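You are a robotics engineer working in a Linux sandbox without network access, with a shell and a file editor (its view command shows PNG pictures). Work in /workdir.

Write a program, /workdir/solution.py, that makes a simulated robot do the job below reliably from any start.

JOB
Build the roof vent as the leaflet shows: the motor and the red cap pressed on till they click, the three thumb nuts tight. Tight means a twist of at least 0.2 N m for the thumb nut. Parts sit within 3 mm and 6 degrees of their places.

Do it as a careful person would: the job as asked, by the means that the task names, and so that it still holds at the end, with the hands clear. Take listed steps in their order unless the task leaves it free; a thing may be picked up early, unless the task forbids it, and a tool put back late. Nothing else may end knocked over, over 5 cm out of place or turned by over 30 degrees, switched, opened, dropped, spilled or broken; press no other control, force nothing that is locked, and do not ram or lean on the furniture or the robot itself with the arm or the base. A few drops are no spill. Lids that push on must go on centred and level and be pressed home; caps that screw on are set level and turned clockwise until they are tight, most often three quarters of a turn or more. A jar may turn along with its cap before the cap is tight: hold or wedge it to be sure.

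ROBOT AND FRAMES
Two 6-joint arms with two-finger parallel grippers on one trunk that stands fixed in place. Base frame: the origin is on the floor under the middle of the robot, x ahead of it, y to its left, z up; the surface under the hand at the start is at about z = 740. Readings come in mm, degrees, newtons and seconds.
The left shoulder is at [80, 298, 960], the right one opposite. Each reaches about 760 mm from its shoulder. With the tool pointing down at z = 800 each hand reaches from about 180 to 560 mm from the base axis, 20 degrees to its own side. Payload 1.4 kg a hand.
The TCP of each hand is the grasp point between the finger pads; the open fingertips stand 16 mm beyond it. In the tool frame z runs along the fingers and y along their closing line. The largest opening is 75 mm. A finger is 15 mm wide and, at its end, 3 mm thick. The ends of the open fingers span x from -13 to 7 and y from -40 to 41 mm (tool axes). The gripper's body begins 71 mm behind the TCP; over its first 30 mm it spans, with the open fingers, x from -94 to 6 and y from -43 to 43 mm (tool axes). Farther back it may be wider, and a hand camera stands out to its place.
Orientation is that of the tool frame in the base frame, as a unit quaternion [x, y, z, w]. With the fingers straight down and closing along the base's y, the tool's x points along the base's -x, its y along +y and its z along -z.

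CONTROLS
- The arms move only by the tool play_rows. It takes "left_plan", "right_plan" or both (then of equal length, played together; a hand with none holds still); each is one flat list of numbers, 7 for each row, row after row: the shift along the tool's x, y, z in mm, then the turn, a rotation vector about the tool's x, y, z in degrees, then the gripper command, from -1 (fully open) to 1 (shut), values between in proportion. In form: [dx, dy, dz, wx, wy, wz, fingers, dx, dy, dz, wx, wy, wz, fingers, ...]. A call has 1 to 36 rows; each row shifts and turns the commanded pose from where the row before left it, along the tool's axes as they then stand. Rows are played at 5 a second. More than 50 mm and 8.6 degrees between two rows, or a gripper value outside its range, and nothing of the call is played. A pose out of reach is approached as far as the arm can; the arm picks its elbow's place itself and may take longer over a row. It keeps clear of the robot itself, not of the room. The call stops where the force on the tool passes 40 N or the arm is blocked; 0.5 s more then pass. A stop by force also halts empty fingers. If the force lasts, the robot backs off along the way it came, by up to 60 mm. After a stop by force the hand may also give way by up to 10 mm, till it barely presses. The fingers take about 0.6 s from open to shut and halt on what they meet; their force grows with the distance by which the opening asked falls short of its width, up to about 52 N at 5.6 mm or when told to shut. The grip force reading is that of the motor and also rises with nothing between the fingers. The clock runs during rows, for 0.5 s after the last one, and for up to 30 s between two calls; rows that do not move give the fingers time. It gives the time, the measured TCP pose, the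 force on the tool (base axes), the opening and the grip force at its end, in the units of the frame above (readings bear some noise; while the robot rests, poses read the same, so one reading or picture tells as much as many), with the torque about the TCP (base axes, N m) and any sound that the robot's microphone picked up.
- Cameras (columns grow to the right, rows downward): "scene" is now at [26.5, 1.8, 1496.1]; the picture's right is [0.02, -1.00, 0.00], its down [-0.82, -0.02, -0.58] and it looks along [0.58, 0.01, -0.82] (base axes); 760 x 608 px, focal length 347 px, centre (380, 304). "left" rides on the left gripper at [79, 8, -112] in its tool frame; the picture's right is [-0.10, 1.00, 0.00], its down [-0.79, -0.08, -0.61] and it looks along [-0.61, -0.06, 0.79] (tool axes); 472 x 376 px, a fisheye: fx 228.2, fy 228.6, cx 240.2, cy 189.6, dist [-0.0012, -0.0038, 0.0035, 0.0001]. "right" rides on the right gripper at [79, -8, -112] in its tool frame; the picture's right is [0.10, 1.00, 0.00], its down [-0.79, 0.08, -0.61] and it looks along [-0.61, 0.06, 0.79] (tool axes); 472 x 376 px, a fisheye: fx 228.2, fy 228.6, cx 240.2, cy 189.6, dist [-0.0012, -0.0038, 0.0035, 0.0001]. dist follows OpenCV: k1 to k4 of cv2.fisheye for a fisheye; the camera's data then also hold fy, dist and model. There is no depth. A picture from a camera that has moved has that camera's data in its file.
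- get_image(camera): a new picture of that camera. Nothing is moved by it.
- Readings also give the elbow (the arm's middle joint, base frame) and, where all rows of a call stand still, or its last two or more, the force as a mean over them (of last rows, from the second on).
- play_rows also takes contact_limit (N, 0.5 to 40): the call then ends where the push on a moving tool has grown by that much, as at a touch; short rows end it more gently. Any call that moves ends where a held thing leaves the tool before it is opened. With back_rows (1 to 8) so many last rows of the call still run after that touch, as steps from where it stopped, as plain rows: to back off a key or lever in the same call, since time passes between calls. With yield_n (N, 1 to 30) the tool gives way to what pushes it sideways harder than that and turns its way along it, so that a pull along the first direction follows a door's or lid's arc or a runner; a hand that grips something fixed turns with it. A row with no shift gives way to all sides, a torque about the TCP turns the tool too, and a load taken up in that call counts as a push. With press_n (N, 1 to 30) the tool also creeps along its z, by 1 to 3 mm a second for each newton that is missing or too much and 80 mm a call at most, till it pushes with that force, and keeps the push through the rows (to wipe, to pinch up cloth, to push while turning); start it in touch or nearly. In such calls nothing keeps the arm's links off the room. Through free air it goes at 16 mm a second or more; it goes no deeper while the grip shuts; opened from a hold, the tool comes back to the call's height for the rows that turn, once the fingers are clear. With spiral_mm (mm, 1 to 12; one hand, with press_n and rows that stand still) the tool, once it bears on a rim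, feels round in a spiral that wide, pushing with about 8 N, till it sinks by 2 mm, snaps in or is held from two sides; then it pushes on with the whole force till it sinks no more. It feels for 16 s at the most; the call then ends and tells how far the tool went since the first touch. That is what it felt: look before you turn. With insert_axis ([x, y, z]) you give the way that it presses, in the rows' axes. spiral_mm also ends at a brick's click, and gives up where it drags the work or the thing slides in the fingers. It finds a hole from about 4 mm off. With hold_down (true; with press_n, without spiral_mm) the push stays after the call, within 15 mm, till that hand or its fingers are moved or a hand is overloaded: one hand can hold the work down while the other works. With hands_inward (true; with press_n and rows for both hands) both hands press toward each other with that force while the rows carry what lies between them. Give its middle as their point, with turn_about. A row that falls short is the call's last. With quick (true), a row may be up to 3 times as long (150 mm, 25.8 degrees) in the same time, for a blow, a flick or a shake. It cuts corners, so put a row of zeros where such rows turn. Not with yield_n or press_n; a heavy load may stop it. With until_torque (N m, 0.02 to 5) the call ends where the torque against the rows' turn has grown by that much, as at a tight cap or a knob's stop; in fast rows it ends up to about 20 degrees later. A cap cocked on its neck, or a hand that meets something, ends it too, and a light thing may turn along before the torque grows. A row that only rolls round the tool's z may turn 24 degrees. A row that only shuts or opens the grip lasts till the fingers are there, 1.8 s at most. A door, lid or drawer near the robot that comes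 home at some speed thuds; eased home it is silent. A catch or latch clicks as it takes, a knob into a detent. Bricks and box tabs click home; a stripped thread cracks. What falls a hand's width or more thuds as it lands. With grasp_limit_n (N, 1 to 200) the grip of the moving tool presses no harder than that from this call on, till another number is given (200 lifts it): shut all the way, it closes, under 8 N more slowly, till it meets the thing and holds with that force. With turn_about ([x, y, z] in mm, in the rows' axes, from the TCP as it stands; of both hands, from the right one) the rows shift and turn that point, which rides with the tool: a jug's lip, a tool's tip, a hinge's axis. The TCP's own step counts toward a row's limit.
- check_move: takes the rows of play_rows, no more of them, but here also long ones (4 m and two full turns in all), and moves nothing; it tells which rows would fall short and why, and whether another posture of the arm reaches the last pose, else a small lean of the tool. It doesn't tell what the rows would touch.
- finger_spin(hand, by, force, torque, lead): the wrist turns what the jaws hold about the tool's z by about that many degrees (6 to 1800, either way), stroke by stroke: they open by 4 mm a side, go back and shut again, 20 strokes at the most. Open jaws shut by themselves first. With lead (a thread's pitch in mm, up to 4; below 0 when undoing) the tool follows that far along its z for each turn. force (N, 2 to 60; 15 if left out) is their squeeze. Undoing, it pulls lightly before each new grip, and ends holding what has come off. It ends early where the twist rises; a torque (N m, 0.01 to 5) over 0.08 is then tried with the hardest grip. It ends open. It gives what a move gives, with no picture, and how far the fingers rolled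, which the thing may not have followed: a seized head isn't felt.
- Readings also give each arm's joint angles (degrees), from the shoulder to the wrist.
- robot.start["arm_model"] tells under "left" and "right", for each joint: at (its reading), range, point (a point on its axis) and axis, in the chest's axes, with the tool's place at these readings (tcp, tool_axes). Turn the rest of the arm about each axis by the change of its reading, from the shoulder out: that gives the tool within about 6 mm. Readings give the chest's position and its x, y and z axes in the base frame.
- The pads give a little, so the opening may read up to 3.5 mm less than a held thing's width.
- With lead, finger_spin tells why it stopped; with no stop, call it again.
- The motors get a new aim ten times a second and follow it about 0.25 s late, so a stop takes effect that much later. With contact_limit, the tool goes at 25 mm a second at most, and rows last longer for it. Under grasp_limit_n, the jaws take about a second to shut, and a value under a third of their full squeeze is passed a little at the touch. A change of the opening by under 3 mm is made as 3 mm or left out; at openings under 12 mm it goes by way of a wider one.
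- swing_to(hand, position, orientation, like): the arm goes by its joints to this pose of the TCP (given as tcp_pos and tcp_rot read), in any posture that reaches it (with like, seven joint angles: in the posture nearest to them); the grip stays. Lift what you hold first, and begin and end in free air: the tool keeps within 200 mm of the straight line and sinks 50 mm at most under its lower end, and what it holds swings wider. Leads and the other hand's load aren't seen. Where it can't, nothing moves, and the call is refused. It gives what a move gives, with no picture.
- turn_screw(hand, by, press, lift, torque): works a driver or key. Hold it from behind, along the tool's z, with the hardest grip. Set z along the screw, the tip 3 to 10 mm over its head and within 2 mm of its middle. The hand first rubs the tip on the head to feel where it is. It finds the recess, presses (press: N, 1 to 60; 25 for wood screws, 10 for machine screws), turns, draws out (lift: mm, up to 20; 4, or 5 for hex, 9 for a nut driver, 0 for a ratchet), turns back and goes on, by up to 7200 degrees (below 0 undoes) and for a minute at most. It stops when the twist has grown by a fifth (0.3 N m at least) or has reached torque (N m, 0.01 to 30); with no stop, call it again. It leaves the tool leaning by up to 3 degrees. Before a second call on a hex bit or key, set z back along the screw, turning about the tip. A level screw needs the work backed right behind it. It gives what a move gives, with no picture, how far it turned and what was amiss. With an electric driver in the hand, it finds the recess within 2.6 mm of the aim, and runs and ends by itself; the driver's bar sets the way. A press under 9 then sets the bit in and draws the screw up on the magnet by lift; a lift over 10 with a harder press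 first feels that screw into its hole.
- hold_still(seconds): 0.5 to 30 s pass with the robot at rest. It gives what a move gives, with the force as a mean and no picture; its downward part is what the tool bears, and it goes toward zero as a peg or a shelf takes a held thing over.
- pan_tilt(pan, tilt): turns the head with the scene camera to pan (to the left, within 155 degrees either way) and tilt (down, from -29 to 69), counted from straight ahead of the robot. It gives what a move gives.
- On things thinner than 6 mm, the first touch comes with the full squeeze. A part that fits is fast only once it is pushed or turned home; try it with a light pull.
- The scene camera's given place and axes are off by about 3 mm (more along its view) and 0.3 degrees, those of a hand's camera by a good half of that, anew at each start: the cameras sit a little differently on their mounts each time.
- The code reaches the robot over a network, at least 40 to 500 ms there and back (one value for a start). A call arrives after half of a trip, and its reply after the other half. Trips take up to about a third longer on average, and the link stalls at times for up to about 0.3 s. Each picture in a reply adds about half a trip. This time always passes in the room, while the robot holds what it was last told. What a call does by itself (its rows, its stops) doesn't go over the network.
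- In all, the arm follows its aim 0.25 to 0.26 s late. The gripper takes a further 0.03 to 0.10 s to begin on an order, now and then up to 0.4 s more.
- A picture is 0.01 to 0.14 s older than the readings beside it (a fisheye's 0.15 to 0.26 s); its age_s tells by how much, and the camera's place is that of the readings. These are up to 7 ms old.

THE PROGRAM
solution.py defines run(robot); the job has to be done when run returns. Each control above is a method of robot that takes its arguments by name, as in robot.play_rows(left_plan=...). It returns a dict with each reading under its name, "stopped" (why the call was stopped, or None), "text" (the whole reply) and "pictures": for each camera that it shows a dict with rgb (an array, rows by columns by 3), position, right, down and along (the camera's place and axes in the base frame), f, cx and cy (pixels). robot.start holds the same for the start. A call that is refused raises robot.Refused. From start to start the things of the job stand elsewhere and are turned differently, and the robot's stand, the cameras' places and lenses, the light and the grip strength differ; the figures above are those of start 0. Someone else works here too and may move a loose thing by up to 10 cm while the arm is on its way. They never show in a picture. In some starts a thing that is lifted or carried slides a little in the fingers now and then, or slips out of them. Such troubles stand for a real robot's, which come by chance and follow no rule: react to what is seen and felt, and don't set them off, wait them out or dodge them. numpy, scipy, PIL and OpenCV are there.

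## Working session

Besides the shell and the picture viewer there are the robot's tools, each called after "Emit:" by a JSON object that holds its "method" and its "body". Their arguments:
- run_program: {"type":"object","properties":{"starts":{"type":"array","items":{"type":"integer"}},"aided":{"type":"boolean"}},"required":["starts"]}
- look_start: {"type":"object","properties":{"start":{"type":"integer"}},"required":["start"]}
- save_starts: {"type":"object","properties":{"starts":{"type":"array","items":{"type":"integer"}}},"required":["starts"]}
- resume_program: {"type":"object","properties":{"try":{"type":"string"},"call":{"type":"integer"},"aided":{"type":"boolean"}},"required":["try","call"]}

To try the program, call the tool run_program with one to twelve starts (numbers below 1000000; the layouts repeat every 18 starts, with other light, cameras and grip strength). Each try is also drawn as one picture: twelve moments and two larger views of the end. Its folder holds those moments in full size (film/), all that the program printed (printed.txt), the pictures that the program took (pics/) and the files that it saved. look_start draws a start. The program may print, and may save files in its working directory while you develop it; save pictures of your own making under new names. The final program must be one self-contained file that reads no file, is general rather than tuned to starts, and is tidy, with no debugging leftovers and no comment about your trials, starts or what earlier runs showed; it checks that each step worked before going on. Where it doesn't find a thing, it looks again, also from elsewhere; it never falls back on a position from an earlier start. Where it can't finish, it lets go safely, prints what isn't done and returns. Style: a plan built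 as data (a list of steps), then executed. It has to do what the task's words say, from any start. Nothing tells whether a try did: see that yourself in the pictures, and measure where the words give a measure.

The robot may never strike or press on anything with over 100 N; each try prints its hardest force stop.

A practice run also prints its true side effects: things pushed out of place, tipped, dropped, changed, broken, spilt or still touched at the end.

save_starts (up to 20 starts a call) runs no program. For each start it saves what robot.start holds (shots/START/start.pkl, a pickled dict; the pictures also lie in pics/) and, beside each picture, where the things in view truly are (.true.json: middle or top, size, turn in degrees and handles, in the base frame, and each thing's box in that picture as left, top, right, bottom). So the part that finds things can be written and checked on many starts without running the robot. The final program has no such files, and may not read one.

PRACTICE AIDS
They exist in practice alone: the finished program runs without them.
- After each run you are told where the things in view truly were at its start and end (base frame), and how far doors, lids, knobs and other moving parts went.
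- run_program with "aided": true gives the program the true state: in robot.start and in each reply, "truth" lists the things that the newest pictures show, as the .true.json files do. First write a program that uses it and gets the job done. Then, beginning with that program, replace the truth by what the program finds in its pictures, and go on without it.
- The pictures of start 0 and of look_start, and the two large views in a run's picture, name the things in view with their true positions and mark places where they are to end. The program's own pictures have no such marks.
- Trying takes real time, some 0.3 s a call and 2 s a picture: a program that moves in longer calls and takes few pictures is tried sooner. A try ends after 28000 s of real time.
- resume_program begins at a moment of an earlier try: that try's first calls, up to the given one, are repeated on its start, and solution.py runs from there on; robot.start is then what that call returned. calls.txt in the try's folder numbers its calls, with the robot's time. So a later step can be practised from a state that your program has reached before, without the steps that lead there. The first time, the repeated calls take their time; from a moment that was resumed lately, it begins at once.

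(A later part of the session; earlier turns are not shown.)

```bash
cd /workdir && cat src/a_math.py src/b_shape.py src/c_parts.py
```

```text
"""Builds the roof vent: motor, fan wheel, cap, fly screen, sleeves, dome and thumb nuts.

The cameras find the parts and the hands by fitting outlines of known shapes to the edges in
their pictures. The arms lean their tools to reach the vent, and are set to a fraction of a
millimetre with short pulses against their joints' friction. Units: mm and degrees.
"""
import itertools
from dataclasses import dataclass

import cv2
import numpy as np
from scipy.spatial import ConvexHull, cKDTree
from scipy.spatial.transform import Rotation

TABLE = 740.0
UP = np.array([0.0, 0.0, 1.0])
EYE3 = np.eye(3)
norm = np.linalg.norm


class Trouble(Exception):
    """A step did not work out."""


# ---------------------------------------------------------------- geometry

def rot(w):
    """Rotation matrix of a rotation vector."""
    return cv2.Rodrigues(np.radians(np.asarray(w, float)))[0]


def rotvec(R):
    return Rotation.from_matrix(R).as_rotvec(degrees=True)


def rot_z(a):
    return rot([0, 0, a])


def unit(v):
    return v / (norm(v, axis=-1, keepdims=True) + 1e-12)


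def heading(v):
    return np.degrees(np.arctan2(v[1], v[0]))


def flat(a):
    """Level unit vector with this heading."""
    return rot_z(a)[:, 0]


def wrap(a, period=360):
    return (a + period / 2) % period - period / 2


def leaning(az, lean):
    """Tool axes with level jaws, the fingers leaning from straight down toward heading az."""
    return rot_z(az) @ rot([0, -lean, 0]) @ np.diag([-1.0, 1.0, -1.0])


class Chain:
    """Kinematics of one arm (six joints, from the shoulder out)."""
    LOW = np.array([-148.0, -88, 2, -88, 2, -118])
    HIGH = np.array([173.0, 118, 175, 88, 178, 118])
    ZERO = np.array([0.0, 0, 90, 0, 90, 0])
    TOOL = np.array([[0.0, 0, 1], [0, 1, 0], [-1, 0, 0]])

    def __init__(self, side):
        self.side, y = side, 300.0 * side
        self.points = np.array([[60, y, 919], [80, y, 960], [80, y, 1224], [325, y, 1284],
                                [399, y, 1324], [434.3, y, 1284]])
        self.axes = np.array([[0.0, 0, -side], [0, 1, 0], [0, 1, 0], [0, 1, 0], [0, 0, side], [-side, 0, 0]])
        self.tcp = np.array([565.3, y, 1240])

    def links(self, q):
        """TCP, tool axes, and each joint's place and axis."""
        R, t, points, axes = EYE3, np.zeros(3), [], []
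        for axis, point, angle in zip(self.axes, self.points, q - self.ZERO):
            points.append(R @ point + t)
            axes.append(R @ axis)
            turn = rot(axis * angle)
            R, t = R @ turn, t + R @ (point - turn @ point)
        return R @ self.tcp + t, R @ self.TOOL, np.array(points), np.array(axes)

    def fk(self, q):
        return self.links(q)[:2]

    def jacobian(self, q, at=None):
        """Shift of a point (the TCP by default) and turn of the tool for a degree of each joint."""
        p, _, points, axes = self.links(q)
        return np.vstack([np.radians(np.cross(axes, (p if at is None else at) - points)).T, axes.T])

    def ik(self, p, R):
        """Joint angles with the elbow up, or None where the pose is too far away."""
        wrist = p - 44 * R[:, 0] - 166.3 * R[:, 2] - [*self.points[0, :2], 960]
        az = heading(wrist)
        M = rot_z(-az) @ R
        yaw = np.degrees(np.arcsin(np.clip(M[1, 2], -1, 1)))
        pitch = np.arctan2(-M[2, 2], M[0, 2])
        rest = (rot([0, np.degrees(pitch), 0]) @ rot_z(yaw)).T @ M @ self.TOOL.T
        r = norm(wrist[:2]) - 20 - 74 * np.cos(pitch)
        h = wrist[2] + 74 * np.sin(pitch)
        upper, fore = 264, np.hypot(245, 60)
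        c = (r * r + h * h - upper ** 2 - fore ** 2) / (2 * upper * fore)
        if abs(c) > 1:
            return None
        bend = np.arccos(c)
        shoulder = np.degrees(np.arctan2(r, h) - np.arctan2(fore * np.sin(bend), upper + fore * c))
        elbow = np.degrees(bend + np.arctan2(60, 245))
        return np.array([-self.side * az, shoulder, elbow, np.degrees(pitch) - shoulder - elbow + 90,
                         90 + self.side * yaw, -self.side * heading(rest[1:, 1])])

    def room(self, q):
        """Degrees to the nearest joint limit; a nearly straight elbow counts as a limit."""
        if q is None:
            return -99.0
        return min((q - self.LOW).min(), (self.HIGH - q).min(), (q[2] - 22) / 2)


# ---------------------------------------------------------------- shapes and the things that have them

# How the inside of an edge differs from its outside, as weights of red, green and blue.
ANY, BLUE, RED, GOLD, LIGHT, DARK = range(6)
TINTS = np.array([[0, 0, 0], [-1.2, 0, 1.2], [1, -1, 0], [.3, .4, -.9], [.33, .33, .33], [-.33, -.33, -.33]], np.float32)


def ring(r, z, at=(0, 0)):
    a = np.linspace(0, 2 * np.pi, int(24 + r), endpoint=False) if r > 30 else np.arange(32) * np.pi / 16
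    return np.stack([at[0] + r * np.cos(a), at[1] + r * np.sin(a), np.full(len(a), z)], 1)


def box(xs, ys, zs):
    return np.array(list(itertools.product(xs, ys, zs)), float)


class Shape:
    """Convex solids and thin tubes, with the edges that they show."""

    def __init__(self):
        self.vertices, self.solids, self.tubes, self.loops = np.zeros((0, 3)), [], [], []

    def _store(self, points):
        self.vertices = np.vstack([self.vertices, points])
        return np.arange(len(self.vertices) - len(points), len(self.vertices))

    def solid(self, points, tint=None):
        """A convex solid; with a tint, its outline counts as an edge."""
        planes = np.unique(ConvexHull(points).equations.round(4), axis=0)
        middle = (points.min(0) + points.max(0)) / 2
        self.solids.append((self._store(points), tint, planes, middle, norm(points - middle, axis=1).max()))
        return self

    def lathe(self, profile, tint=None, at=(0, 0)):
        return self.solid(np.vstack([ring(r, z, at) for r, z in profile]), tint)

    def tube(self, r, low, high):
        self.tubes.append((r, low, high))
        return self

    def loop(self, points, tint, facing=(-1, 1), on=-1):
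        """A level, anticlockwise edge (on a solid), used where its outward side faces the eye by a cosine in this range."""
        self.loops.append((self._store(points), tint, facing, on))
        return self

    def edges(self, eye, step):
        """Samples on the edges seen from eye, a step apart in angle: vertex, next vertex, share of the way, tint, solid."""
        v, runs = self.vertices, []
        for k, (index, tint, _, middle, _) in enumerate(self.solids):
            if tint is not None:
                view = unit(middle - eye)
                across = unit(np.cross(view, [.1, .2, 1]))
                d = (v[index] - eye) @ np.array([across, np.cross(view, across), view]).T
                hull = index[cv2.convexHull((1e3 * d[:, :2] / np.maximum(d[:, 2:], 1)).astype(np.float32),
                                            clockwise=True, returnPoints=False)[:, 0]]
                runs.append((hull, np.roll(hull, -1), tint, k))
        for index, tint, (low, high), on in self.loops:
            a, b = index, np.roll(index, -1)
            facing = (unit(np.cross(v[b] - v[a], UP)) * unit((eye - (v[a] + v[b]) / 2) * [1, 1, 0])).sum(1)
            keep = (facing >= low - 1e-6) & (facing <= high + 1e-6)
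            if keep.any():
                runs.append((a[keep], b[keep], tint, on) if eye[2] > v[a[0], 2] else (b[keep], a[keep], tint, on))
        out = [np.zeros((0, 5))]
        for a, b, tint, k in runs:
            ends = np.r_[0, np.cumsum(norm(unit(v[a] - eye) - unit(v[b] - eye), axis=1))]
            count = int(np.clip(ends[-1] / step, 8, 160))
            at = np.interp((np.arange(count) + .5) / count * ends[-1], ends, np.arange(len(ends)))
            i = np.minimum(at.astype(int), len(a) - 1)
            out.append(np.c_[a[i], b[i], at - i, np.full(count, tint), np.full(count, k)])
        return np.vstack(out)

    def points(self, samples):
        """Places and tangents of edge samples."""
        a, b = self.vertices[samples[:, 0].astype(int)], self.vertices[samples[:, 1].astype(int)]
        return a + (b - a) * samples[:, 2:3], unit(b - a)

    def hides(self, X, eye, own, grow):
        """Which points X it hides from eye; own names the solid that each point is the outline of."""
        d = eye - X
        hidden = np.zeros(len(X), bool)
        for k, (_, _, planes, middle, radius) in enumerate(self.solids):
            near = np.flatnonzero((norm(np.cross(middle - X, unit(d)), axis=1) < radius + 2) & (own != k) & ~hidden)
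            if len(near):
                gap = X[near] @ planes[:, :3].T + planes[:, 3] - grow
                rate = d[near] @ planes[:, :3].T + 1e-9
                enter = np.where(rate < 0, -gap / rate, 0).max(1).clip(0)
                hidden[near] = enter < np.where(rate > 0, -gap / rate, 1).min(1).clip(None, 1)
        for r, low, high in self.tubes:
            a, b = (d[:, :2] ** 2).sum(1), (X[:, :2] * d[:, :2]).sum(1)
            disc = b * b - a * ((X[:, :2] ** 2).sum(1) - r * r)
            for sign in (-1, 1):
                t = (-b + sign * np.sqrt(disc.clip(0))) / a
                z = X[:, 2] + t * d[:, 2]
                hidden |= (disc > 0) & (t * norm(d, axis=1) > 6) & (t < 1) & (z > low) & (z < high)
        return hidden

    def cloud(self, spacing):
        """Points all over its solids' faces."""
        out = []
        for index, *_ in self.solids:
            for corners in self.vertices[index][ConvexHull(self.vertices[index]).simplices]:
                n = int(norm(corners - np.roll(corners, 1, 0), axis=1).max() / spacing) + 1
                out.extend(np.array([i, j, n - i - j]) / n @ corners for i in range(n + 1) for j in range(n + 1 - i))
        out = np.array(out)
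        return out[np.unique((out / spacing * 1.5).round(), axis=0, return_index=True)[1]]

    def distance(self, X):
        """Least distance of the points X from it, or a little less; negative inside."""
        best = 99.0
        for _, _, planes, middle, radius in self.solids:
            near = X[norm(X - middle, axis=1) < radius + 25]
            if len(near):
                best = min(best, (near @ planes[:, :3].T + planes[:, 3]).max(1).min())
        for r, low, high in self.tubes:
            best = min(best, np.max([abs(norm(X[:, :2], axis=1) - r) - 1.5, X[:, 2] - high, low - X[:, 2]], 0).min())
        return best


class Node:
    """A frame that rides on its parent, with or without a shape."""

    def __init__(self, shape=None, p=(0, 0, 0), R=EYE3, parent=None, kind=None):
        self.shape, self.p, self.R, self.parent, self.kind = shape, np.array(p, float), R, parent, kind

    def pose(self):
        if self.parent is None:
            return self.p, self.R
        p, R = self.parent.pose()
        return p + R @ self.p, R @ self.R

    def world(self, X):
        p, R = self.pose()
        return np.asarray(X, float) @ R.T + p

    def local(self, X):
        p, R = self.pose()
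        return (X - p) @ R

    def put(self, p, R, parent=None):
        """Sets its pose, given in the base frame, and its parent."""
        self.parent = parent
        self.p, self.R = (np.array(p, float), R) if parent is None else (parent.local(p), parent.pose()[1].T @ R)

    def attach(self, parent):
        self.put(*self.pose(), parent)

    def rides_on(self, other):
        return self is other or (self.parent is not None and self.parent.rides_on(other))


# ---------------------------------------------------------------- the kit and the hand

FLANGE, STUD_TOP, HOLDER_TOP = 54.6, 116.8, 32.0
STUDS = [77.1 * flat(a) for a in (0, 120, 240)]


def vent_shape():
    """The given base: plinth, flange, collar, motor holder and studs. Its x points to the far stud."""
    vent = Shape().loop(box((-106.4, 106.4), (-106.4, 106.4), (51.2,))[[0, 2, 3, 1]], BLUE)
    vent.loop(ring(99, FLANGE), LIGHT, (-1, -.4)).loop(ring(99, FLANGE), LIGHT, (0, 1)).loop(ring(54.7, 65.2), DARK)
    vent.loop(ring(21.4, HOLDER_TOP), LIGHT, (-1, .3)).loop(ring(15.8, HOLDER_TOP), DARK)
    vent.tube(55.7, 0, 64.9).tube(57.7, 40, 64.7).tube(98, 40, 54).tube(17, 0, 31.5).tube(20.3, 0, 31.5)
    for k in range(4):
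        vent.solid(box((70, 105.4), (-105.4, 105.4), (0, 50.9)) @ rot_z(90 * k))
    for stud in STUDS:
        vent.lathe([(2.7, FLANGE), (2.7, STUD_TOP - .8), (1.9, STUD_TOP)], ANY, stud[:2])
    return vent


def motor_shape():
    motor = Shape().lathe([(14.8, 0), (15.8, 1), (15.8, 42.7), (14.3, 44.2)], ANY).lathe([(6, 44), (6, 46.2)], GOLD)
    motor.lathe([(2.5, 45.4), (2.5, 82.2), (1.7, 83)], ANY)
    return motor.loop(ring(15.8, 16), ANY, (.4, 1), 0).loop(ring(15.8, 34.5), ANY, (.4, 1), 0)


def wheel_shape():
    wheel = Shape().lathe([(14.8, 0), (14.8, 22.8)], BLUE).loop(ring(14.8, 22.8), LIGHT, (0, 1)).loop(ring(2.8, 22.8), DARK)
    blade = np.vstack([box((14,), (-4.5, 4.5), (-.7, .7)), box((48.2,), (-15.3, 15.3), (-.7, .7))]) @ rot([-22.8, 0, 0]) + 5.8 * UP
    for k in range(7):
        wheel.solid(blade @ rot_z(k * 360 / 7), BLUE)
    return wheel


def cap_shape():
    return Shape().lathe([(8.6, 0), (8.6, 13.7), (6.7, 15.6)], RED)


def screen_shape():
    screen = Shape().loop(ring(61.8, 47.5), DARK, (-1, -.2)).loop(ring(61.8, 0), DARK, (.25, 1))
    return screen.loop(ring(59, 0), LIGHT, (-1, -.3)).loop(ring(59, 47.5), LIGHT, (.3, 1)).tube(60.5, 0, 47.5)


def sleeve_shape():
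    return Shape().lathe([(6.7, 0), (6.7, 48.7)], ANY).loop(ring(3.1, 48.7), DARK)


def dome_shape():
    dome = Shape().lathe([(105, 0), (105, 4.3), (95.9, 22.4), (77, 23.7), (25, 32)], BLUE)
    dome.lathe([(16.1, 31), (16.1, 53.8), (14.6, 55.3)], ANY)
    for stud in STUDS:
        dome.loop(ring(3.2, 23.7, stud[:2]), DARK, on=0)
    return dome


def nut_shape():
    return Shape().lathe([(13, 4.5), (13, 13.1), (12.3, 13.8)], GOLD).lathe([(7.4, 0), (7.4, 5.5)], GOLD).loop(ring(2.9, 13.8), DARK)


@dataclass(eq=False)
class Kind:
    """A kind of thing. Its frame has its origin in the middle of its foot and z along its axis."""
    name: str
    shape: Shape
    radius: float
    height: float
    period: float = 0       # the range of turns in which it is looked for (0: it is round)
    width: float = 0        # between the jaws
    grip: float = 0         # height of the TCP over its foot
    ahead: float = 0        # how far the pinched spot lies ahead of the TCP
    aside: float = 0        # how far its axis lies beside the jaws
    squeeze: float = 40     # N
    weight: float = 0       # N


VENT = Kind('vent base', vent_shape(), 150, STUD_TOP, 48)
BOARD = Kind('parts board', Shape().solid(box((-102.7, 102.7), (-51.5, 51.5), (2, 12.1)), ANY), 115, 12, 360)
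MOTOR = Kind('motor', motor_shape(), 16, 83, width=32, grip=42, ahead=2, squeeze=50, weight=1.3)
WHEEL = Kind('fan wheel', wheel_shape(), 50, 23, 360 / 7, width=29.6, grip=27, ahead=4)
CAP = Kind('red cap', cap_shape(), 8.6, 15.6, width=17.2, grip=18.5, ahead=4)
SCREEN = Kind('fly screen', screen_shape(), 62, 47.5, width=3, grip=42, aside=60.4)
SLEEVE = Kind('sleeve', sleeve_shape(), 6.7, 48.7, width=13.4, grip=44)
DOME = Kind('dome', dome_shape(), 105, 55.3, 120, width=32.2, grip=52, ahead=2, squeeze=50, weight=1.3)
NUT = Kind('thumb nut', nut_shape(), 13, 13.8, width=26, grip=20, ahead=4)

# What the parts board holds, and where on it.
ON_BOARD = {'motor': (MOTOR, (-77, 24, 4)), 'cap': (CAP, (-77, -32, 12)),
            **{f'sleeve {k}': (SLEEVE, (75 - 50 * k, 28, 12)) for k in range(3)},
            **{f'nut {k}': (NUT, (75 - 50 * k, -28, 12)) for k in range(3)}}
ON_TABLE = {'wheel': WHEEL, 'screen': SCREEN, 'dome': DOME}


def finger_shape(side):
    tip = [(6, 0, 16), (-2, 0, 16), (6, 2.6, 16), (-2, 2.6, 16), (6, 0, -30), (-42, 0, -30), (6, 13, -30), (-42, 5, -30)]
    root = [(7.5, -1, -25), (-40, -1, -25), (7.5, 16, -25), (-40, 8, -25), *box((7.5, -94), (-1, 28), (-70,))]
    return Shape().solid(np.array(tip) * [1, side, 1], DARK).solid(np.array(root) * [1, side, 1])


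FINGERS = {side: finger_shape(side) for side in (1, -1)}
PALM = Shape().solid(box((-94, 6), (-43, 43), (-101, -68))).solid(box((-74, -14), (-30, 30), (-220, -100)))
FINGER_POINTS = {side: shape.cloud(6) for side, shape in FINGERS.items()}
BODY_POINTS = np.vstack([PALM.cloud(12), Shape().solid(box((74, 103), (-22, 22), (-138, -108))).cloud(8),
                         Shape().solid(box((-14, 80), (-14, 14), (-160, -128))).cloud(10)])


def hand_points(gap):
    """Points all over a hand and its camera, in the tool's axes."""
    return np.vstack([BODY_POINTS] + [points + [0, side * gap / 2, 0] for side, points in FINGER_POINTS.items()])
```

```bash
cd /workdir && cat src/d_vision.py
```

```text
# ---------------------------------------------------------------- pictures

class View:
    """A picture, taken by the camera at a node (whose axes are right, down, along)."""

    def __init__(self, data, node):
        self.node, self.image, self.gradients = node, np.asarray(data['rgb'], np.float32), {}
        self.f = np.array([data['f'], data.get('fy', data['f'])])
        self.centre = np.array([data['cx'], data['cy']]) - .5
        self.dist = np.array(data['dist']) if data.get('model') == 'fisheye' else None
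        self.image = self.image * (190 / np.percentile(self.image, 90))

    def pixels(self, X):
        Y = self.node.local(X)
        if self.dist is None:
            return Y[..., :2] / np.maximum(Y[..., 2:], 1) * self.f + self.centre
        r = norm(Y[..., :2], axis=-1, keepdims=True) + 1e-9
        angle = np.arctan2(r, Y[..., 2:])
        return Y[..., :2] / r * angle * np.polyval([*self.dist[::-1], 1], angle ** 2) * self.f + self.centre

    def shows(self, uv):
        inside = ((uv > 4) & (uv < np.array(self.image.shape[1::-1]) - 5)).all(-1)
        return inside if self.dist is None else inside & (norm(uv - self.centre, axis=-1) < 240)

    def normals(self, X, tangents):
        uv = self.pixels(X)
        t = unit(self.pixels(X + .1 * tangents) - uv)
        return uv, np.stack([-t[..., 1], t[..., 0]], -1)

    def samples(self, body, scene, spacing=3.0):
        """The body's edge samples that nothing in the scene hides."""
        eye = self.node.pose()[0]
        samples = body.shape.edges(body.local(eye), spacing / self.f[0])
        X = body.world(body.shape.points(samples)[0])
        seen = self.shows(self.pixels(X))
        for other in scene:
            if seen.any():
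                own = samples[seen, 4] if other is body else np.full(seen.sum(), -1)
                grow = 1.5 if other.kind is None and other is not body else -.4
                seen[seen] = ~other.shape.hides(other.local(X[seen]), other.local(eye), own, grow)
        return samples[seen]

    def edge_offsets(self, uv, normals, tints, reach):
        """How far along its normal each sample's edge lies, and how strong it is (0: none found)."""
        s = np.arange(-np.ceil(reach) - 1.5, np.ceil(reach) + 1.6, .5)
        along = normals[:, ::-1] * [1, -1]
        strip = sum(sample(self.image, (uv + k * along)[:, None] + normals[:, None] * s[:, None], cv2.INTER_CUBIC)
                    for k in (-1, 0, 1)) / 3
        slope, s = (strip[:, :-4] - strip[:, 4:]) / 2, s[3:-3]
        g = np.where(tints[:, None] == ANY, np.sqrt((slope ** 2).mean(2)), (slope * TINTS[tints][:, None]).sum(2))
        before, here, after = g[:, :-2], g[:, 1:-1], g[:, 2:]
        score = np.where((here >= before) & (here > after), here, 0) * np.exp(-.7 * (s / reach) ** 2)
        at = np.arange(len(uv)), score.argmax(1)
        bend = np.minimum(before[at] - 2 * here[at] + after[at], -1e-6)
        return s[at[1]] + .25 * (before[at] - after[at]) / bend, np.where(score[at] > 2, here[at], 0)

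    def slopes(self, blur):
        """Gradient maps of the blurred picture for each tint, free of shading for the coloured ones."""
        if blur not in self.gradients:
            soft = cv2.GaussianBlur(self.image, (0, 0), blur)
            total = soft.sum(2, keepdims=True) + 60
            maps = {LIGHT: 90 * np.log(total[..., 0]), BLUE: soft / total @ [-500, 0, 500],
                    RED: soft / total @ [300, -300, 0], GOLD: soft / total @ [0, 400, -400]}
            maps[DARK], maps[ANY] = -maps[LIGHT], maps[LIGHT]
            self.gradients[blur] = {tint: np.dstack(np.gradient(m)[::-1]).astype(np.float32) * blur for tint, m in maps.items()}
        return self.gradients[blur]


def sample(image, uv, how=cv2.INTER_LINEAR):
    uv = uv.astype(np.float32)
    return cv2.remap(image, uv[..., 0], uv[..., 1], how, borderMode=cv2.BORDER_REPLICATE)


def edge_scores(view, slopes, X, tangents, tints):
    """How well the picture bears out each of many guesses (first axis) of a set of edges: -1 to 1."""
    uv, normals = view.normals(X, tangents)
    score = np.zeros(uv.shape[:2])
    for tint in np.unique(tints):
        pick = tints == tint
        g = -(sample(slopes[tint], uv[:, pick]) * normals[:, pick]).sum(-1)
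        score[:, pick] = np.tanh((abs(g) - 4 if tint == ANY else g) / 14)
    return (score * view.shows(uv)).mean(1)


def gather(view, bodies, scene, spacing):
    """Places, tangents and tints of the bodies' visible edge samples, in the base frame."""
    found = []
    for body in bodies:
        samples = view.samples(body, scene, spacing)
        X, tangents = body.shape.points(samples)
        found.append((body.world(X), tangents @ body.pose()[1].T, samples[:, 3].astype(int)))
    return [np.concatenate(column) for column in zip(*found)]


def sweep(view, bodies, scene, pivot, guesses, blur, spacing=6.0):
    """Scores guesses (shift, rotation vector about pivot) of where the bodies are, all moved as one."""
    X, tangents, tints = gather(view, bodies, scene, spacing)
    if len(X) < 6:
        return np.zeros(len(guesses))
    slopes, scores = view.slopes(blur), []
    for part in np.array_split(guesses, 1 + len(guesses) * len(X) // 150000):
        turns = Rotation.from_rotvec(part[:, 3:], degrees=True).as_matrix().transpose(0, 2, 1)
        scores.append(edge_scores(view, slopes, (X - pivot) @ turns + pivot + part[:, None, :3], tangents @ turns, tints))
    return np.concatenate(scores)


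def grid(*ranges):
    """All combinations of values, each range given as (half width, step), or 0."""
    return np.array(list(itertools.product(*[np.arange(-(r[0] // r[1]), r[0] // r[1] + 1) * r[1] if r else [0.0]
                                             for r in ranges])), float)


def axes_of(picture):
    """The camera's right, down and along, as the columns of a true rotation."""
    u, _, v = np.linalg.svd(np.array([picture['right'], picture['down'], picture['along']], float).T)
    return u @ v


class Fit:
    """Moves the free nodes till the bodies' edges lie on the edges in the views.

    free maps each node to the spread expected of its shift and turn, in its parent's axes:
    six standard deviations (0: fixed) or a matrix whose columns are the ways it may be off.
    Afterwards, share[body] tells what part of the body's visible edge was borne out, and
    spread[node] is the covariance of the node's shift and turn.
    """

    def __init__(self, views, bodies, scene, free, reaches=(4, 2.5, 1.5, 1.5), origins=None):
        self.ways = {node: np.diag(s)[:, np.array(s) > 0] if np.ndim(s) == 1 else s for node, s in free.items()}
        self.origins = {node: (node.p, node.R) for node in free} | (origins or {})
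        x = np.concatenate([np.linalg.lstsq(ways, np.r_[node.p - self.origins[node][0], rotvec(node.R @ self.origins[node][1].T)],
                                            rcond=None)[0] for node, ways in self.ways.items()])
        for reach in reaches:
            self.matches = [m for view in views for body in bodies if (m := self.match(view, body, scene, reach))]
            x = self.solve(x, max(.35, reach / 4))
        self.tally(bodies)

    @staticmethod
    def match(view, body, scene, reach):
        samples = view.samples(body, scene)
        if not len(samples):
            return None
        X, tangents = body.shape.points(samples)
        uv, normals = view.normals(body.world(X), tangents @ body.pose()[1].T)
        offsets, strength = view.edge_offsets(uv, normals, samples[:, 3].astype(int), reach)
        return view, body, X, uv + normals * offsets[:, None], normals, strength / (strength + 4), samples

    def place(self, x):
        for node, ways in self.ways.items():
            change, x = ways @ x[:ways.shape[1]], x[ways.shape[1]:]
            node.p, node.R = self.origins[node][0] + change[:3], rot(change[3:]) @ self.origins[node][1]

    def misses(self, x=None):
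        if x is not None:
            self.place(x)
        return [((view.pixels(body.world(X)) - uv) * normals).sum(1) for view, body, X, uv, normals, *_ in self.matches]

    def solve(self, x, scale):
        """One robust step. Each body may look a little fatter or thinner in each view, as blur makes it."""
        self.covariance = np.eye(len(x))
        if self.matches:
            r = np.concatenate(self.misses(x))
            J = np.stack([np.concatenate(self.misses(x + 1e-3 * e)) - r for e in np.eye(len(x))], 1) / 1e-3
            J = np.hstack([J, .3 * np.repeat(np.eye(len(self.matches)), [len(m[2]) for m in self.matches], 0)])
            trust = np.concatenate([m[5] for m in self.matches]) / 3
            y = start = np.r_[x, np.zeros(len(self.matches))]
            for _ in range(6):
                miss = r + J @ (y - start)
                w = trust / (scale ** 2 + miss ** 2)
                covariance = np.linalg.inv(J.T @ (J * w[:, None]) + np.eye(len(y)))
                y = y - covariance @ (J.T @ (w * miss) + y)
            x, self.covariance = y[:len(x)], covariance[:len(x), :len(x)]
        self.place(x)
        return x

    def tally(self, bodies):
        hits = {body: [] for body in bodies}
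        for match, miss in zip(self.matches, self.misses()):
            hits[match[1]].extend((abs(miss) < .8) & (match[5] > 0))
        self.count = {body: int(np.sum(h)) for body, h in hits.items()}
        self.share = {body: np.sum(h) / max(len(h), 6) for body, h in hits.items()}
        covariance, self.spread = self.covariance, {}
        for node, ways in self.ways.items():
            n = ways.shape[1]
            self.spread[node], covariance = ways @ covariance[:n, :n] @ ways.T, covariance[n:, n:]
```

```bash
cd /workdir && cat src/e_arm.py
```

```text
# ---------------------------------------------------------------- arms

class Arm:
    """One arm: its readings, its calibration, its hand and camera, and its moves.

    Joint angles q are always as read; poses are the true ones, as far as the calibration knows.
    """
    # Spread of the calibration's terms: joint offsets, sag, gearing, slack, then shifts of shoulder and tool.
    SLACK = np.array([.12, .1, .12, .15, .25, .25])
    SPREAD = np.r_[.4, [1.7] * 5, 1, 1, 1, [.15] * 6, SLACK, 7, 7, 7, 1, 1, 1]
    STIFFNESS = np.radians([80, 80, 80, 10, 10, 10]) * 1000   # N mm per degree
    FRICTION = np.array([[.5, .44, 1.15, 1.5, .9, .92], [.62, .44, 1.3, 1.8, 1.12, 1.02]])   # degrees, forward and back
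    DRAG = np.array([0, 0, 0, .44, .44, .44])   # rows by which the wrist trails the arm
    PULSE_START = np.array([1.2, 1.55, 1.5, 1.25, 1.45, 1.3])
    PULSE_GAIN = np.array([.45, .85, .8, .55, .5, .5])
    PULSE_NOISE = np.array([.07, .12, .14, .12, .08, .08])

    def __init__(self, robot, name, pair):
        self.robot, self.name, self.pair, self.side = robot, name, pair, 1 if name == 'left' else -1
        self.chain = Chain(self.side)
        self.terms, self.covariance = np.zeros(len(self.SPREAD)), np.diag(self.SPREAD ** 2)
        self.extra_lead, self.extra_kick = np.zeros((2, 6)), np.zeros((2, 6))
        self.hand = Node(PALM)
        self.fingers = [Node(shape, parent=self.hand) for shape in FINGERS.values()]
        self.q, self.opening, self.held = None, 75.0, None
        self.read(robot.start)
        self.aim = p, R = self.chain.fk(self.q)
        picture = robot.start['pictures'][name]
        self.camera = Node(None, (picture['position'] - p) @ R, R.T @ axes_of(picture), self.hand)

    # ---- readings and calibration

    def read(self, reply):
        get = lambda key: np.array(reply[f'{self.name}_{key}'], float)
        q = np.delete(get('joint angles'), 2)
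        p, R = self.chain.fk(q)
        miss = np.r_[get('tcp_pos') - p, rotvec(Rotation.from_quat(get('tcp_rot')).as_matrix() @ R.T)]
        J = self.chain.jacobian(q)
        q = q + np.linalg.solve(J.T @ J + 3 * np.eye(6), J.T @ miss)
        if self.q is not None:
            keep = np.ones(len(self.terms))
            keep[15:21] = np.exp(-abs(q - self.q) / 4 - .02)
            self.terms = self.terms * keep
            self.covariance = self.covariance * np.outer(keep, keep) + np.diag((1 - keep ** 2) * self.SPREAD ** 2)
        self.q, self.gap, self.force, self.torque = q, float(get('finger_gap')), get('contact_force'), get('torque')
        self.hand.put(*self.pose(q))
        for finger, side in zip(self.fingers, FINGERS):
            finger.p = np.array([0, side * self.gap / 2, 0])

    def joint_errors(self, q):
        """What each of the calibration's joint terms adds to each joint's angle."""
        p, R = self.chain.fk(q)
        load = self.chain.jacobian(q, p - 110 * R[:, 2])[2] / [1, 7.5, 4.5, 1.5, 1, 1]
        return np.hstack([np.eye(6), np.diag(load)[:, 1:4], np.diag(q - [20, 40, 75, 40, 90, 0]) / 30, np.eye(6)])

    def pose(self, q):
        p, R = self.chain.fk(q + self.joint_errors(q) @ self.terms[:21])
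        return p + self.terms[21:24] + R @ self.terms[24:], R

    def solve(self, p, R):
        """Joint angles for a pose, or None."""
        q = true = self.chain.ik(p - self.terms[21:24] - R @ self.terms[24:], R)
        for _ in range(0 if true is None else 2):
            q = true - self.joint_errors(q) @ self.terms[:21]
        return q

    def room(self, p, R):
        return self.chain.room(self.solve(p, R))

    def sensitivity(self):
        errors = self.joint_errors(self.q)
        shifts = np.vstack([np.hstack([EYE3, self.hand.R]), np.zeros((3, 6))])
        return np.hstack([self.chain.jacobian(self.q + errors @ self.terms[:21]) @ errors, shifts])

    def doubt(self):
        """The ways in which the hand's pose may be off."""
        H = self.sensitivity()
        return np.linalg.cholesky(H @ self.covariance @ H.T)

    def learn(self, spread):
        """Updates the calibration (a Kalman filter) so that it gives the pose to which the hand was just fitted."""
        H = self.sensitivity()
        before = H @ self.covariance @ H.T
        gain = self.covariance @ H.T @ np.linalg.inv(before)
        self.covariance = self.covariance + gain @ (spread - before) @ gain.T
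        for _ in range(3):
            p, R = self.pose(self.q)
            self.terms = self.terms + gain @ np.r_[self.hand.p - p, rotvec(self.hand.R @ R.T)]

    def picture(self):
        return View(self.robot.get_image(camera=self.name)['pictures'][self.name], self.camera)

    # ---- moves

    def strain(self, q, force):
        """How far the joints' commands must lie beyond them for the tool to push with this force."""
        return np.degrees(force @ self.chain.jacobian(q)[:3]) / self.STIFFNESS

    def lead(self, q, way):
        """How far the commands must run ahead of the joints, against friction, to move them this way."""
        p, R = self.chain.fk(q)
        friction = self.FRICTION + self.extra_lead
        friction[:, 1] -= self.chain.jacobian(q, p - 110 * R[:, 2])[2, 1] * np.array([.143, .235])
        return np.clip(way, -1, 1) * np.where(way > 0, *friction)

    def play(self, commands, openings=None, **options):
        """Commands these joint angles (and finger gaps), one row each, or more where a row would be too long."""
        rows, limit = [], 3 if options.get('quick') else 1
        load = 0 if self.held is None else self.held.kind.weight
        for q, opening in zip(commands, [self.opening] * len(commands) if openings is None else openings):
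            (p0, R0), (p1, R1) = self.aim, self.chain.fk(q + self.strain(q, load * UP))
            turn = rotvec(R0.T @ R1)
            n = int(max(norm(p1 - p0) / 48, norm(turn) / 8.4) / limit) + 1
            rows += [[*(p1 - p0) @ R0 @ rot(turn * k / n) / n, *turn / n, 1 - opening / 37.5] for k in range(n)]
            self.aim, self.opening = (p1, R1), opening
        for first in range(0, len(rows), 36):
            reply = self.robot.play_rows(**{f'{self.name}_plan': np.ravel(rows[first:first + 36]).tolist()}, **options)
            for arm in self.pair:
                arm.read(reply)
            if not reply['stopped'] and 'out of reach' in reply['text']:
                self.settle(reply)
                reply['stopped'] = 'out of reach'
            if reply['stopped']:
                self.aim = self.chain.fk(self.q)
                break
        return reply

    def settle(self, reply):
        """Makes the pose in this reply the commanded one, after rows that fell short."""
        self.robot.swing_to(hand=self.name, position=reply[f'{self.name}_tcp_pos'], orientation=reply[f'{self.name}_tcp_rot'],
                            like=reply[f'{self.name}_joint angles'])

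    def course(self, waypoints, step):
        """Joint angles along the waypoints, at most step apart at the TCP, slowing down toward the end."""
        qs = np.array([self.q, *waypoints])
        lengths = [max(norm(move[:3]), 6 * norm(move[3:]), 4 * abs(b - a).max(), 1e-6)
                   for a, b in zip(qs, qs[1:]) for move in [self.chain.jacobian((a + b) / 2) @ (b - a)]]
        marks, left = np.r_[0, np.cumsum(lengths)], [0.0]
        while left[-1] < marks[-1]:
            left.append(left[-1] + min(step, 5 + .6 * left[-1], 10 + .5 * max(marks[-1] - left[-1], 0)))
        at = marks[-1] * (1 - np.array(left[::-1]) / left[-1])
        return np.stack([np.interp(at, marks, column) for column in qs.T], 1)

    def chase(self, qs, press=0):
        """Commands that take the joints from the first of these angles through the others, a row each."""
        steps = np.diff(qs, axis=0)
        way = np.sign(steps) * (np.ptp(qs, axis=0) > .25)
        speeds = (np.vstack([0 * steps[:1], steps]) + np.vstack([steps, 0 * steps[:1]])) / 2
        return [q + self.lead(q, w) + self.DRAG * speed + self.strain(q, -press * UP)
                for q, w, speed in zip(qs, [.8 * way[0], *way], speeds)] + [qs[-1] + self.lead(qs[-1], way[-1])]

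    def move(self, waypoints, step=40, opening=None, press=0, **options):
        """Goes through joint waypoints, and learns from where it ends how far the commands must lead."""
        qs = self.course(waypoints, step)
        if len(qs) < 2:
            return None
        way, commands = np.sign(np.diff(qs, axis=0)), self.chase(qs, press) + [qs[-1]]
        reply = self.play(commands, None if opening is None else [opening] * len(commands), **options)
        if not reply['stopped'] and not press:
            short = (qs[-1] - self.q) * way[-1]
            telling = (abs(qs[-1] - qs[max(len(qs) - 5, 0)]) > 1.5) & (abs(short) < 1.2)
            self.extra_lead[(way[-1] < 0).astype(int), range(6)] += .2 * short * telling
            self.extra_lead = self.extra_lead.clip(-.4 * self.FRICTION.max(0) - .2, .8)
        return reply

    def line(self, p, R, start=None):
        """Joint waypoints along the straight line to a pose."""
        p0, R0 = start or self.hand.pose()
        turn = rotvec(R @ R0.T)
        n = int(max(norm(p - p0) / 20, norm(turn) / 6)) + 1
        qs = [self.solve(p0 + (p - p0) * k / n, rot(turn * k / n) @ R0) for k in range(1, n + 1)]
        if min(map(self.chain.room, qs)) < -1:
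            raise Trouble(f'the {self.name} arm cannot reach there')
        return qs

    def arc(self, centre, angle, rise=0):
        """Joint waypoints that carry the hand round an upright axis."""
        n = int(abs(angle) / 5) + 1
        turns = [(rot_z(angle * k / n), rise * k / n * UP) for k in range(1, n + 1)]
        qs = [self.solve(centre + turn @ (self.hand.p - centre) + shift, turn @ self.hand.R) for turn, shift in turns]
        if min(map(self.chain.room, qs)) < -1:
            raise Trouble(f'the {self.name} arm cannot reach there')
        return qs

    def go(self, p, R, step=15, **options):
        return self.move(self.line(p, R), step, **options)

    def pulse(self, change):
        """Jogs the joints by about so much: a short kick past their friction, then back to rest."""
        q, back = self.q, (change < 0).astype(int)
        kick = self.PULSE_START * self.lead(q, np.sign(change)) + np.sign(change) * self.extra_kick[back, range(6)] + change / self.PULSE_GAIN
        reply = self.play([q + kick, q + change], quick=True)
        short = (q + change - self.q) * np.sign(change)
        if reply['stopped']:
            raise Trouble(f'the {self.name} arm is hindered')
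        self.extra_kick[back, range(6)] += .6 * np.clip(short, -.5, .5) + .12 * (short > .8 * abs(change))
        self.extra_kick = self.extra_kick.clip(-.8, 1.2)

    def trim(self, p, R, at=None, tolerance=1.0, weights=(1, 1, .6, .6, .6, .3), tries=8):
        """Jogs the hand to a pose, judged at a point that rides with it; tells whether it got within the tolerance."""
        at, weights = self.hand.local(self.hand.p if at is None else at), np.array(weights)
        for left in range(tries, -1, -1):
            point = self.hand.world(at)
            miss = weights * np.r_[p + R @ at - point, rotvec(R @ self.hand.R.T)]
            if norm(miss) < tolerance or not left:
                return norm(miss) < tolerance
            J = weights[:, None] * self.chain.jacobian(self.q, self.chain.fk(self.q)[0] + point - self.hand.p)
            plans = []
            for used in np.array(list(itertools.product((0, 1), repeat=6))[1:]):
                change = np.linalg.solve((J * used).T @ (J * used) + .3 * np.eye(6), (J * used).T @ miss)
                noise = norm(J * used * (self.PULSE_NOISE + .15 * abs(change)))
                plans.append((np.hypot(norm(miss - J @ change), noise), change))
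            change = min(plans, key=lambda plan: plan[0])[1]
            self.pulse(change / max(1, abs(change).max() / 1.5))

    def dip(self, depth):
        """Lowers the hand (or lifts it) by the shoulder alone, which keeps the other joints where they are."""
        change = np.eye(6)[1] * depth / -self.chain.jacobian(self.q)[2, 1]
        lead = self.q + self.lead(self.q, np.sign(change))
        return self.play([lead + k * change for k in (0, .25, .5, .75, 1, 1)] + [self.q + change])

    def drift(self):
        """How far the hand moves to the side for each millimetre of a dip."""
        way = self.chain.jacobian(self.q)[:3, 1]
        return way / -way[2] + UP

    def push(self, force):
        """Presses straight down with about this force, and eases off."""
        strain = self.strain(self.q, -force * UP)
        strain[3:] = strain[3:].clip(-5, 5)
        strain += self.lead(self.q, np.eye(6)[1])
        return self.play([self.q + k * strain for k in (.3, .55, .8, 1, 1, 1, .5, 0)])

    def jaws(self, opening, squeeze=None, rows=3):
        """Opens or shuts the fingers, with the arm at ease."""
        limit = {} if squeeze is None else {'grasp_limit_n': squeeze}
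        return self.play([self.q] * rows, [opening] * rows, **limit)
```

```bash
cd /workdir && cat src/f_bench.py src/g_skills.py
```

```text
# ---------------------------------------------------------------- what is known of the bench

LOOSE = (4, 4, 0, 0, 0, 3)
CRUISE = TABLE + 150


class Bench:
    """The things on the table and the two arms: finds, measures and gets about."""

    def __init__(self, robot):
        self.robot = robot
        self.arms = []
        self.arms += [Arm(robot, name, self.arms) for name in ('left', 'right')]
        self.left, self.right = self.arms
        self.vent, self.board = Node(VENT.shape, kind=VENT), Node(BOARD.shape, kind=BOARD)
        self.parts = {name: Node(kind.shape, at, parent=self.board, kind=kind) for name, (kind, at) in ON_BOARD.items()}
        self.parts |= {name: Node(kind.shape, kind=kind) for name, kind in ON_TABLE.items()}
        self.head, self.head_error = Node(), Node()
        self.head_error.parent = self.head

    def things(self):
        return [self.vent, self.board, *self.parts.values()]

    def scene(self):
        return self.things() + [node for arm in self.arms for node in (arm.hand, *arm.fingers)]

    def riders(self, thing):
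        return [other for other in self.things() if other.rides_on(thing)]

    def other(self, arm):
        return self.right if arm is self.left else self.left

    # ---- getting about

    def clearance(self, p, R, gap, ignore=()):
        """How far a hand at this pose keeps from the table and from the things."""
        X = hand_points(gap) @ R.T + p
        near = [thing for thing in self.things() if thing not in ignore and norm((thing.pose()[0] - p)[:2]) < thing.kind.radius + 220]
        return min([X[:, 2].min() - TABLE] + [thing.shape.distance(thing.local(X)) for thing in near])

    def aloft(self, arm, p, R):
        """Joint angles for a pose raised till the hand and its load pass over everything; it leans more if it must."""
        load = [] if arm.held is None else [arm.held.shape.vertices @ arm.held.R.T + arm.held.p]
        X = np.vstack([hand_points(75), *load])
        for extra in range(0, 40, 3):
            turned = R @ rot([0, -extra, 0])
            q = arm.solve(np.r_[p[:2], max(p[2], CRUISE - (X @ turned[2]).min())], turned)
            if arm.chain.room(q) > 3:
                return q
        raise Trouble(f'the {arm.name} arm cannot reach there')

    def travel(self, arm, p, R, opening=None):
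        """Takes a hand up, across and down to a pose."""
        goal = arm.solve(p, R)
        if arm.chain.room(goal) < 0:
            raise Trouble(f'the {arm.name} arm cannot reach there')
        if norm((p - arm.hand.p)[:2]) < 25 and norm(rotvec(R @ arm.hand.R.T)) < 12:
            return arm.go(p, R, 25, opening=opening)
        up, over = self.aloft(arm, *arm.hand.pose()), self.aloft(arm, p, R)
        return arm.move(arm.line(*arm.pose(up)) + [over] + arm.line(p, R, arm.pose(over)), opening=opening)

    def park(self, arm):
        self.travel(arm, np.array([240, 450 * arm.side, 1000]), leaning(20 * arm.side, 0))

    # ---- finding things with the head camera

    def overview(self, pan=5, tilt=52):
        self.robot.pan_tilt(pan=pan, tilt=tilt)
        picture = self.robot.get_image(camera='scene')['pictures']['scene']
        self.head.put(picture['position'], axes_of(picture))
        return View(picture, self.head_error)

    def rank(self, view, thing, starts, reach, step, blur):
        """Tries the thing round each start (place, yaw); gives the best (score, place, yaw) of each, best first."""
        bodies, shifts, hits = self.riders(thing) or [thing], grid((reach, step), (reach, step), 0, 0, 0, 0), []
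        fixed = [] if thing is self.vent else [self.vent]
        for p, yaw in starts:
            thing.p, thing.R = p, rot_z(yaw)
            scores = sweep(view, bodies, bodies, p, shifts, blur, 2 * blur)
            for other in fixed:
                scores[abs(other.local(p + shifts[:, :3])[:, :2]).max(1) < 110] = -1
            hits.append((scores.max(), p + shifts[scores.argmax(), :3], yaw))
        return sorted(hits, key=lambda hit: -hit[0])

    def locate(self, view, thing, centres):
        """Sets the thing to its likeliest place within 80 mm of the centres, and tells how well that is borne out.

        The board looks much like the table, so it is found by way of a nut that stands on it.
        """
        period = thing.kind.period or 1
        if thing is self.board:
            spots = [nut.p * [1, 1, 0] for nut in self.riders(thing) if nut.kind is NUT]
            seeds = self.rank(view, Node(NUT.shape), [(c + BOARD.height * UP, 0) for c in centres], 80, 5, 1.5)[:2]
            starts = [(p - BOARD.height * UP - rot_z(yaw) @ spot, yaw) for _, p, _ in seeds for spot in spots for yaw in range(0, 360, 8)]
        else:
            yaws = (-16, 0, 16) if period < 60 and thing.kind.period else (0,)
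            seeds = self.rank(view, thing, itertools.product(centres, yaws), 80, 8, 2.5)[:3]
            starts = [(p, yaw) for _, p, _ in seeds for yaw in np.arange(-(period // 2), period / 2, 4)]
        best = self.rank(view, thing, starts, 8, 2.5, 1.5)[:3]
        score, thing.p, yaw = self.rank(view, thing, [(p, yaw + turn) for _, p, yaw in best for turn in (-4, -2, 0, 2, 4)], 6, 1.5, 1)[0]
        thing.R = rot_z(yaw)
        Fit([view], self.riders(thing), self.riders(thing), {thing: LOOSE}, (2, 1.5))
        return score

    def survey(self):
        """Finds everything on the table, and how the head camera sits."""
        view, things = self.overview(), [thing for thing in self.things() if thing.parent is None]
        for thing in things:
            score = self.locate(view, thing, grid((160, 160), (480, 160), 0) + [590, 0, TABLE])
            print(thing.kind.name, round(score, 2))
        Fit([view], self.things(), self.things(), dict.fromkeys(things, LOOSE) | {self.head_error: (3, 3, 5, .3, .3, .3)}, (2, 1.5, 1.5))

    # ---- measuring with the hand cameras

    def measure(self, views, free=None, reaches=(6, 4, 2.5, 1.5, 1.5)):
        """Fits the hands that took these views, and the free things, to them."""
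        arms = [arm for arm in self.arms if any(view.node is arm.camera for view in views)]
        free = {thing: LOOSE for thing in self.things() if thing.parent is None and thing is not self.vent} | (free or {})
        origins = {arm.hand: arm.pose(arm.q) for arm in arms}
        fit = Fit(views, self.things(), self.scene(), free | {arm.hand: arm.doubt() for arm in arms}, reaches, origins)
        for arm in arms:
            arm.learn(fit.spread[arm.hand])
        return fit

    def calibrate(self, arm):
        """Learns where the camera sits on the hand, and where the hand truly is, from views of the vent."""
        views = []
        for az, lean, back, height in ((-30, 35, 70, 190), (-60, 50, 110, 165), (-5, 45, 60, 165)):
            az *= arm.side
            self.travel(arm, self.vent.p - back * flat(az) + height * UP, leaning(az, lean))
            views.append(arm.picture())
            if len(views) == 1:
                Fit(views, arm.fingers, [arm.hand, *arm.fingers], {arm.camera: (2, 2, 2, .15, .15, .15)}, (8, 6, 4, 3, 2, 1.5))
                for blur, reach, step in ((3.5, 8, 1), (2, 1.5, .5)):
                    eye, axes = arm.camera.pose()
                    guesses = grid(0, 0, 0, (reach, step), (reach, step), (min(reach, 6), 2 * step))
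                    guesses[:, 3:] = guesses[:, 3:] @ axes.T
                    turn = rot(-guesses[sweep(views[0], self.things(), self.scene(), eye, guesses, blur, 9).argmax(), 3:])
                    arm.hand.put(eye + turn @ (arm.hand.p - eye), turn @ arm.hand.R)
            fit = self.measure(views[-1:], reaches=(8, 6, 4, 3, 2, 1.5, 1.5))
            if fit.share[self.vent] < .5:
                raise Trouble(f'the {arm.name} camera does not find the vent')


# ---------------------------------------------------------------- handling the parts

ELBOW_ROOM = 75
IN_HAND = (2.5, .8, 2.5, 1.5, 4, 1.5)


@dataclass
class Grip:
    """How a hand stands to an upright part: its heading and lean, and to which side the part's axis lies."""
    az: float
    lean: float
    side: int = 1

    def pose(self, kind, foot):
        offset = kind.grip * UP - kind.ahead * flat(self.az) - self.side * kind.aside * flat(self.az + 90)
        return foot + offset, leaning(self.az, self.lean)


def upright(axis):
    """The least turn that sets this axis upright."""
    return rot(unit(np.cross(axis, UP)) * np.degrees(np.arccos(np.clip(axis[2], -1, 1))))


class Fitter(Bench):
    """Picks parts up and brings them to their seats."""

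    def merit(self, arm, part, foot, grip, rise, gap):
        """How well a grip suits a part whose foot is at this place, and up to rise above it."""
        p, R = grip.pose(part.kind, foot)
        qs = [arm.solve(p + height * UP, R) for height in (0, rise)]
        room = min(map(arm.chain.room, qs))
        if room < 3:
            return -99
        clear = self.clearance(p, R, gap, [part])
        return min(room, 12) + 3 * min(clear, 4) + .5 * min(clear, 14) - .06 * abs(qs[0][4] - 90)

    def choose_grips(self, arm, part, seat, rise):
        """The grips at the part's place and at its seat, which share one lean."""
        kind, options = part.kind, []
        for lean, side in itertools.product(range(20, 70, 5), (1, -1) if kind.aside else (1,)):
            ends = []
            for foot, height, gap in ((part.pose()[0], 40, kind.width + 22), (seat, rise, kind.width + 12)):
                natural = heading(foot - arm.chain.points[0])
                grips = [Grip(natural + turn, lean, side) for turn in range(-48, 49, 12)]
                ends.append([(self.merit(arm, part, foot, grip, height, gap), grip) for grip in grips])
            if kind is DOME:
                turn = heading(self.vent.R[:, 0]) - heading(part.pose()[1][:, 0])
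                natural = heading(seat - arm.chain.points[0])
                pairs = [(a, (self.merit(arm, part, seat, grip, rise, kind.width + 12), grip)) for a in ends[0]
                         for grip in [Grip(natural + wrap(a[1].az + turn - natural, 120), lean)]]
            else:
                pairs = [[max(end, key=lambda option: option[0]) for end in ends]]
            options += [(min(a[0], b[0]) + .3 * max(a[0], b[0]) - .12 * abs(lean - 35), a[1], b[1]) for a, b in pairs]
        score, at_place, at_seat = max(options, key=lambda option: option[0])
        if score < -20:
            raise Trouble(f'no grip reaches both the {kind.name} and its seat')
        return at_place, at_seat

    def pick(self, arm, part, grip):
        kind = part.kind
        free = {part: (.7, .7, .3, .5, .5, 0)} if part.parent is self.board else {}
        p, R = grip.pose(kind, part.pose()[0])
        self.travel(arm, p + 40 * UP - 12 * flat(grip.az), R, 75)
        self.measure([arm.picture()], free, (9, 6, 4, 2.5, 1.5, 1.5))
        p, R = grip.pose(kind, part.pose()[0])
        arm.go(p + 3 * UP, R, opening=kind.width + 26)
        self.measure([arm.picture()], free)
        arm.trim(*grip.pose(kind, part.pose()[0]), tolerance=1.5)
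        arm.jaws(0, kind.squeeze, 7)
        if not kind.width - 4.5 < arm.gap < kind.width + 2.5:
            raise Trouble(f'the jaws missed the {kind.name}')
        part.attach(arm.hand)
        arm.held = part
        arm.go(arm.hand.p + 25 * UP, arm.hand.R, 8)

    def watch(self, arm, target, pose):
        """Brings the other hand's camera to look at a spot from the side of a hand that will work there in this pose."""
        watcher, az, options = self.other(arm), heading(pose[1][:, 1]) - 90, []
        busy = cKDTree(hand_points(50) @ pose[1].T + pose[0])
        offsets = [(stud - target) * [1, 1, 0] for stud in self.vent.world(STUDS)]
        for turn, lean, distance in itertools.product(range(56, 121, 8), (35, 45), range(130, 260, 15)):
            way = flat(az + turn * arm.side)
            p, R = target - distance * way + 75 * UP, leaning(az + turn * arm.side, lean)
            room = watcher.room(p, R)
            if room > 3 and busy.query(hand_points(75) @ R.T + p, distance_upper_bound=ELBOW_ROOM)[0].min() > ELBOW_ROOM:
                open_view = min([28] + [abs(np.cross(way, d)[2]) for d in offsets if d @ way < -20])
                options.append((min(room, 10) - .12 * abs(turn - 90) + .3 * open_view - .1 * distance + .1 * lean, p, R))
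        for _, p, R in sorted(options, key=lambda option: -option[0]):
            if self.clearance(p, R, 75) > 15:
                return self.travel(watcher, p, R, 75)
        raise Trouble('the other hand finds no place to look from')

    def bringing(self, arm, foot, spin=0):
        """The hand's pose that has the held part upright with its foot at this place, turned by spin."""
        p, R = arm.held.pose()
        turn = rot_z(spin) @ upright(R[:, 2])
        return foot + turn @ (arm.hand.p - p), turn @ arm.hand.R

    def sight(self, arm):
        """Measures the held part against the vent with both hands' cameras."""
        return self.measure([arm.picture(), self.other(arm).picture()], {arm.held: IN_HAND})

    def align(self, arm, foot, yaw=None, tolerance=1.2):
        """Sets the held part upright with its foot at this place, looking again after each correction."""
        part = arm.held
        for _ in range(4):
            spin = 0 if yaw is None else wrap(yaw - heading(part.pose()[1][:, 0]), part.kind.period)
            p, R = self.bringing(arm, foot, spin)
            if norm(p - arm.hand.p) > 12:
                arm.go(p + 3 * UP, R)
            arm.trim(p, R, part.pose()[0], tolerance, (1, 1, .4, .6, .6, .2 if yaw is None else 1.3))
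            before = part.pose()[0]
            self.sight(arm)
            if norm((part.pose()[0] - before)[:2]) < tolerance and norm((part.pose()[0] - foot)[:2]) < 1.5 * tolerance:
                break

    def press(self, arm, force, spiral=None):
        """Pushes straight down, feeling round for the hole if a spiral is given."""
        options = {} if spiral is None else {'spiral_mm': spiral}
        return arm.play([arm.q] * 3, press_n=force, insert_axis=(-UP @ arm.hand.R).tolist(), **options)

    def release(self, arm, parent, rise=35):
        part, arm.held = arm.held, None
        part.attach(parent)
        arm.jaws(part.kind.width + 16)
        arm.go(arm.hand.p + rise * UP, arm.hand.R, 10)
```

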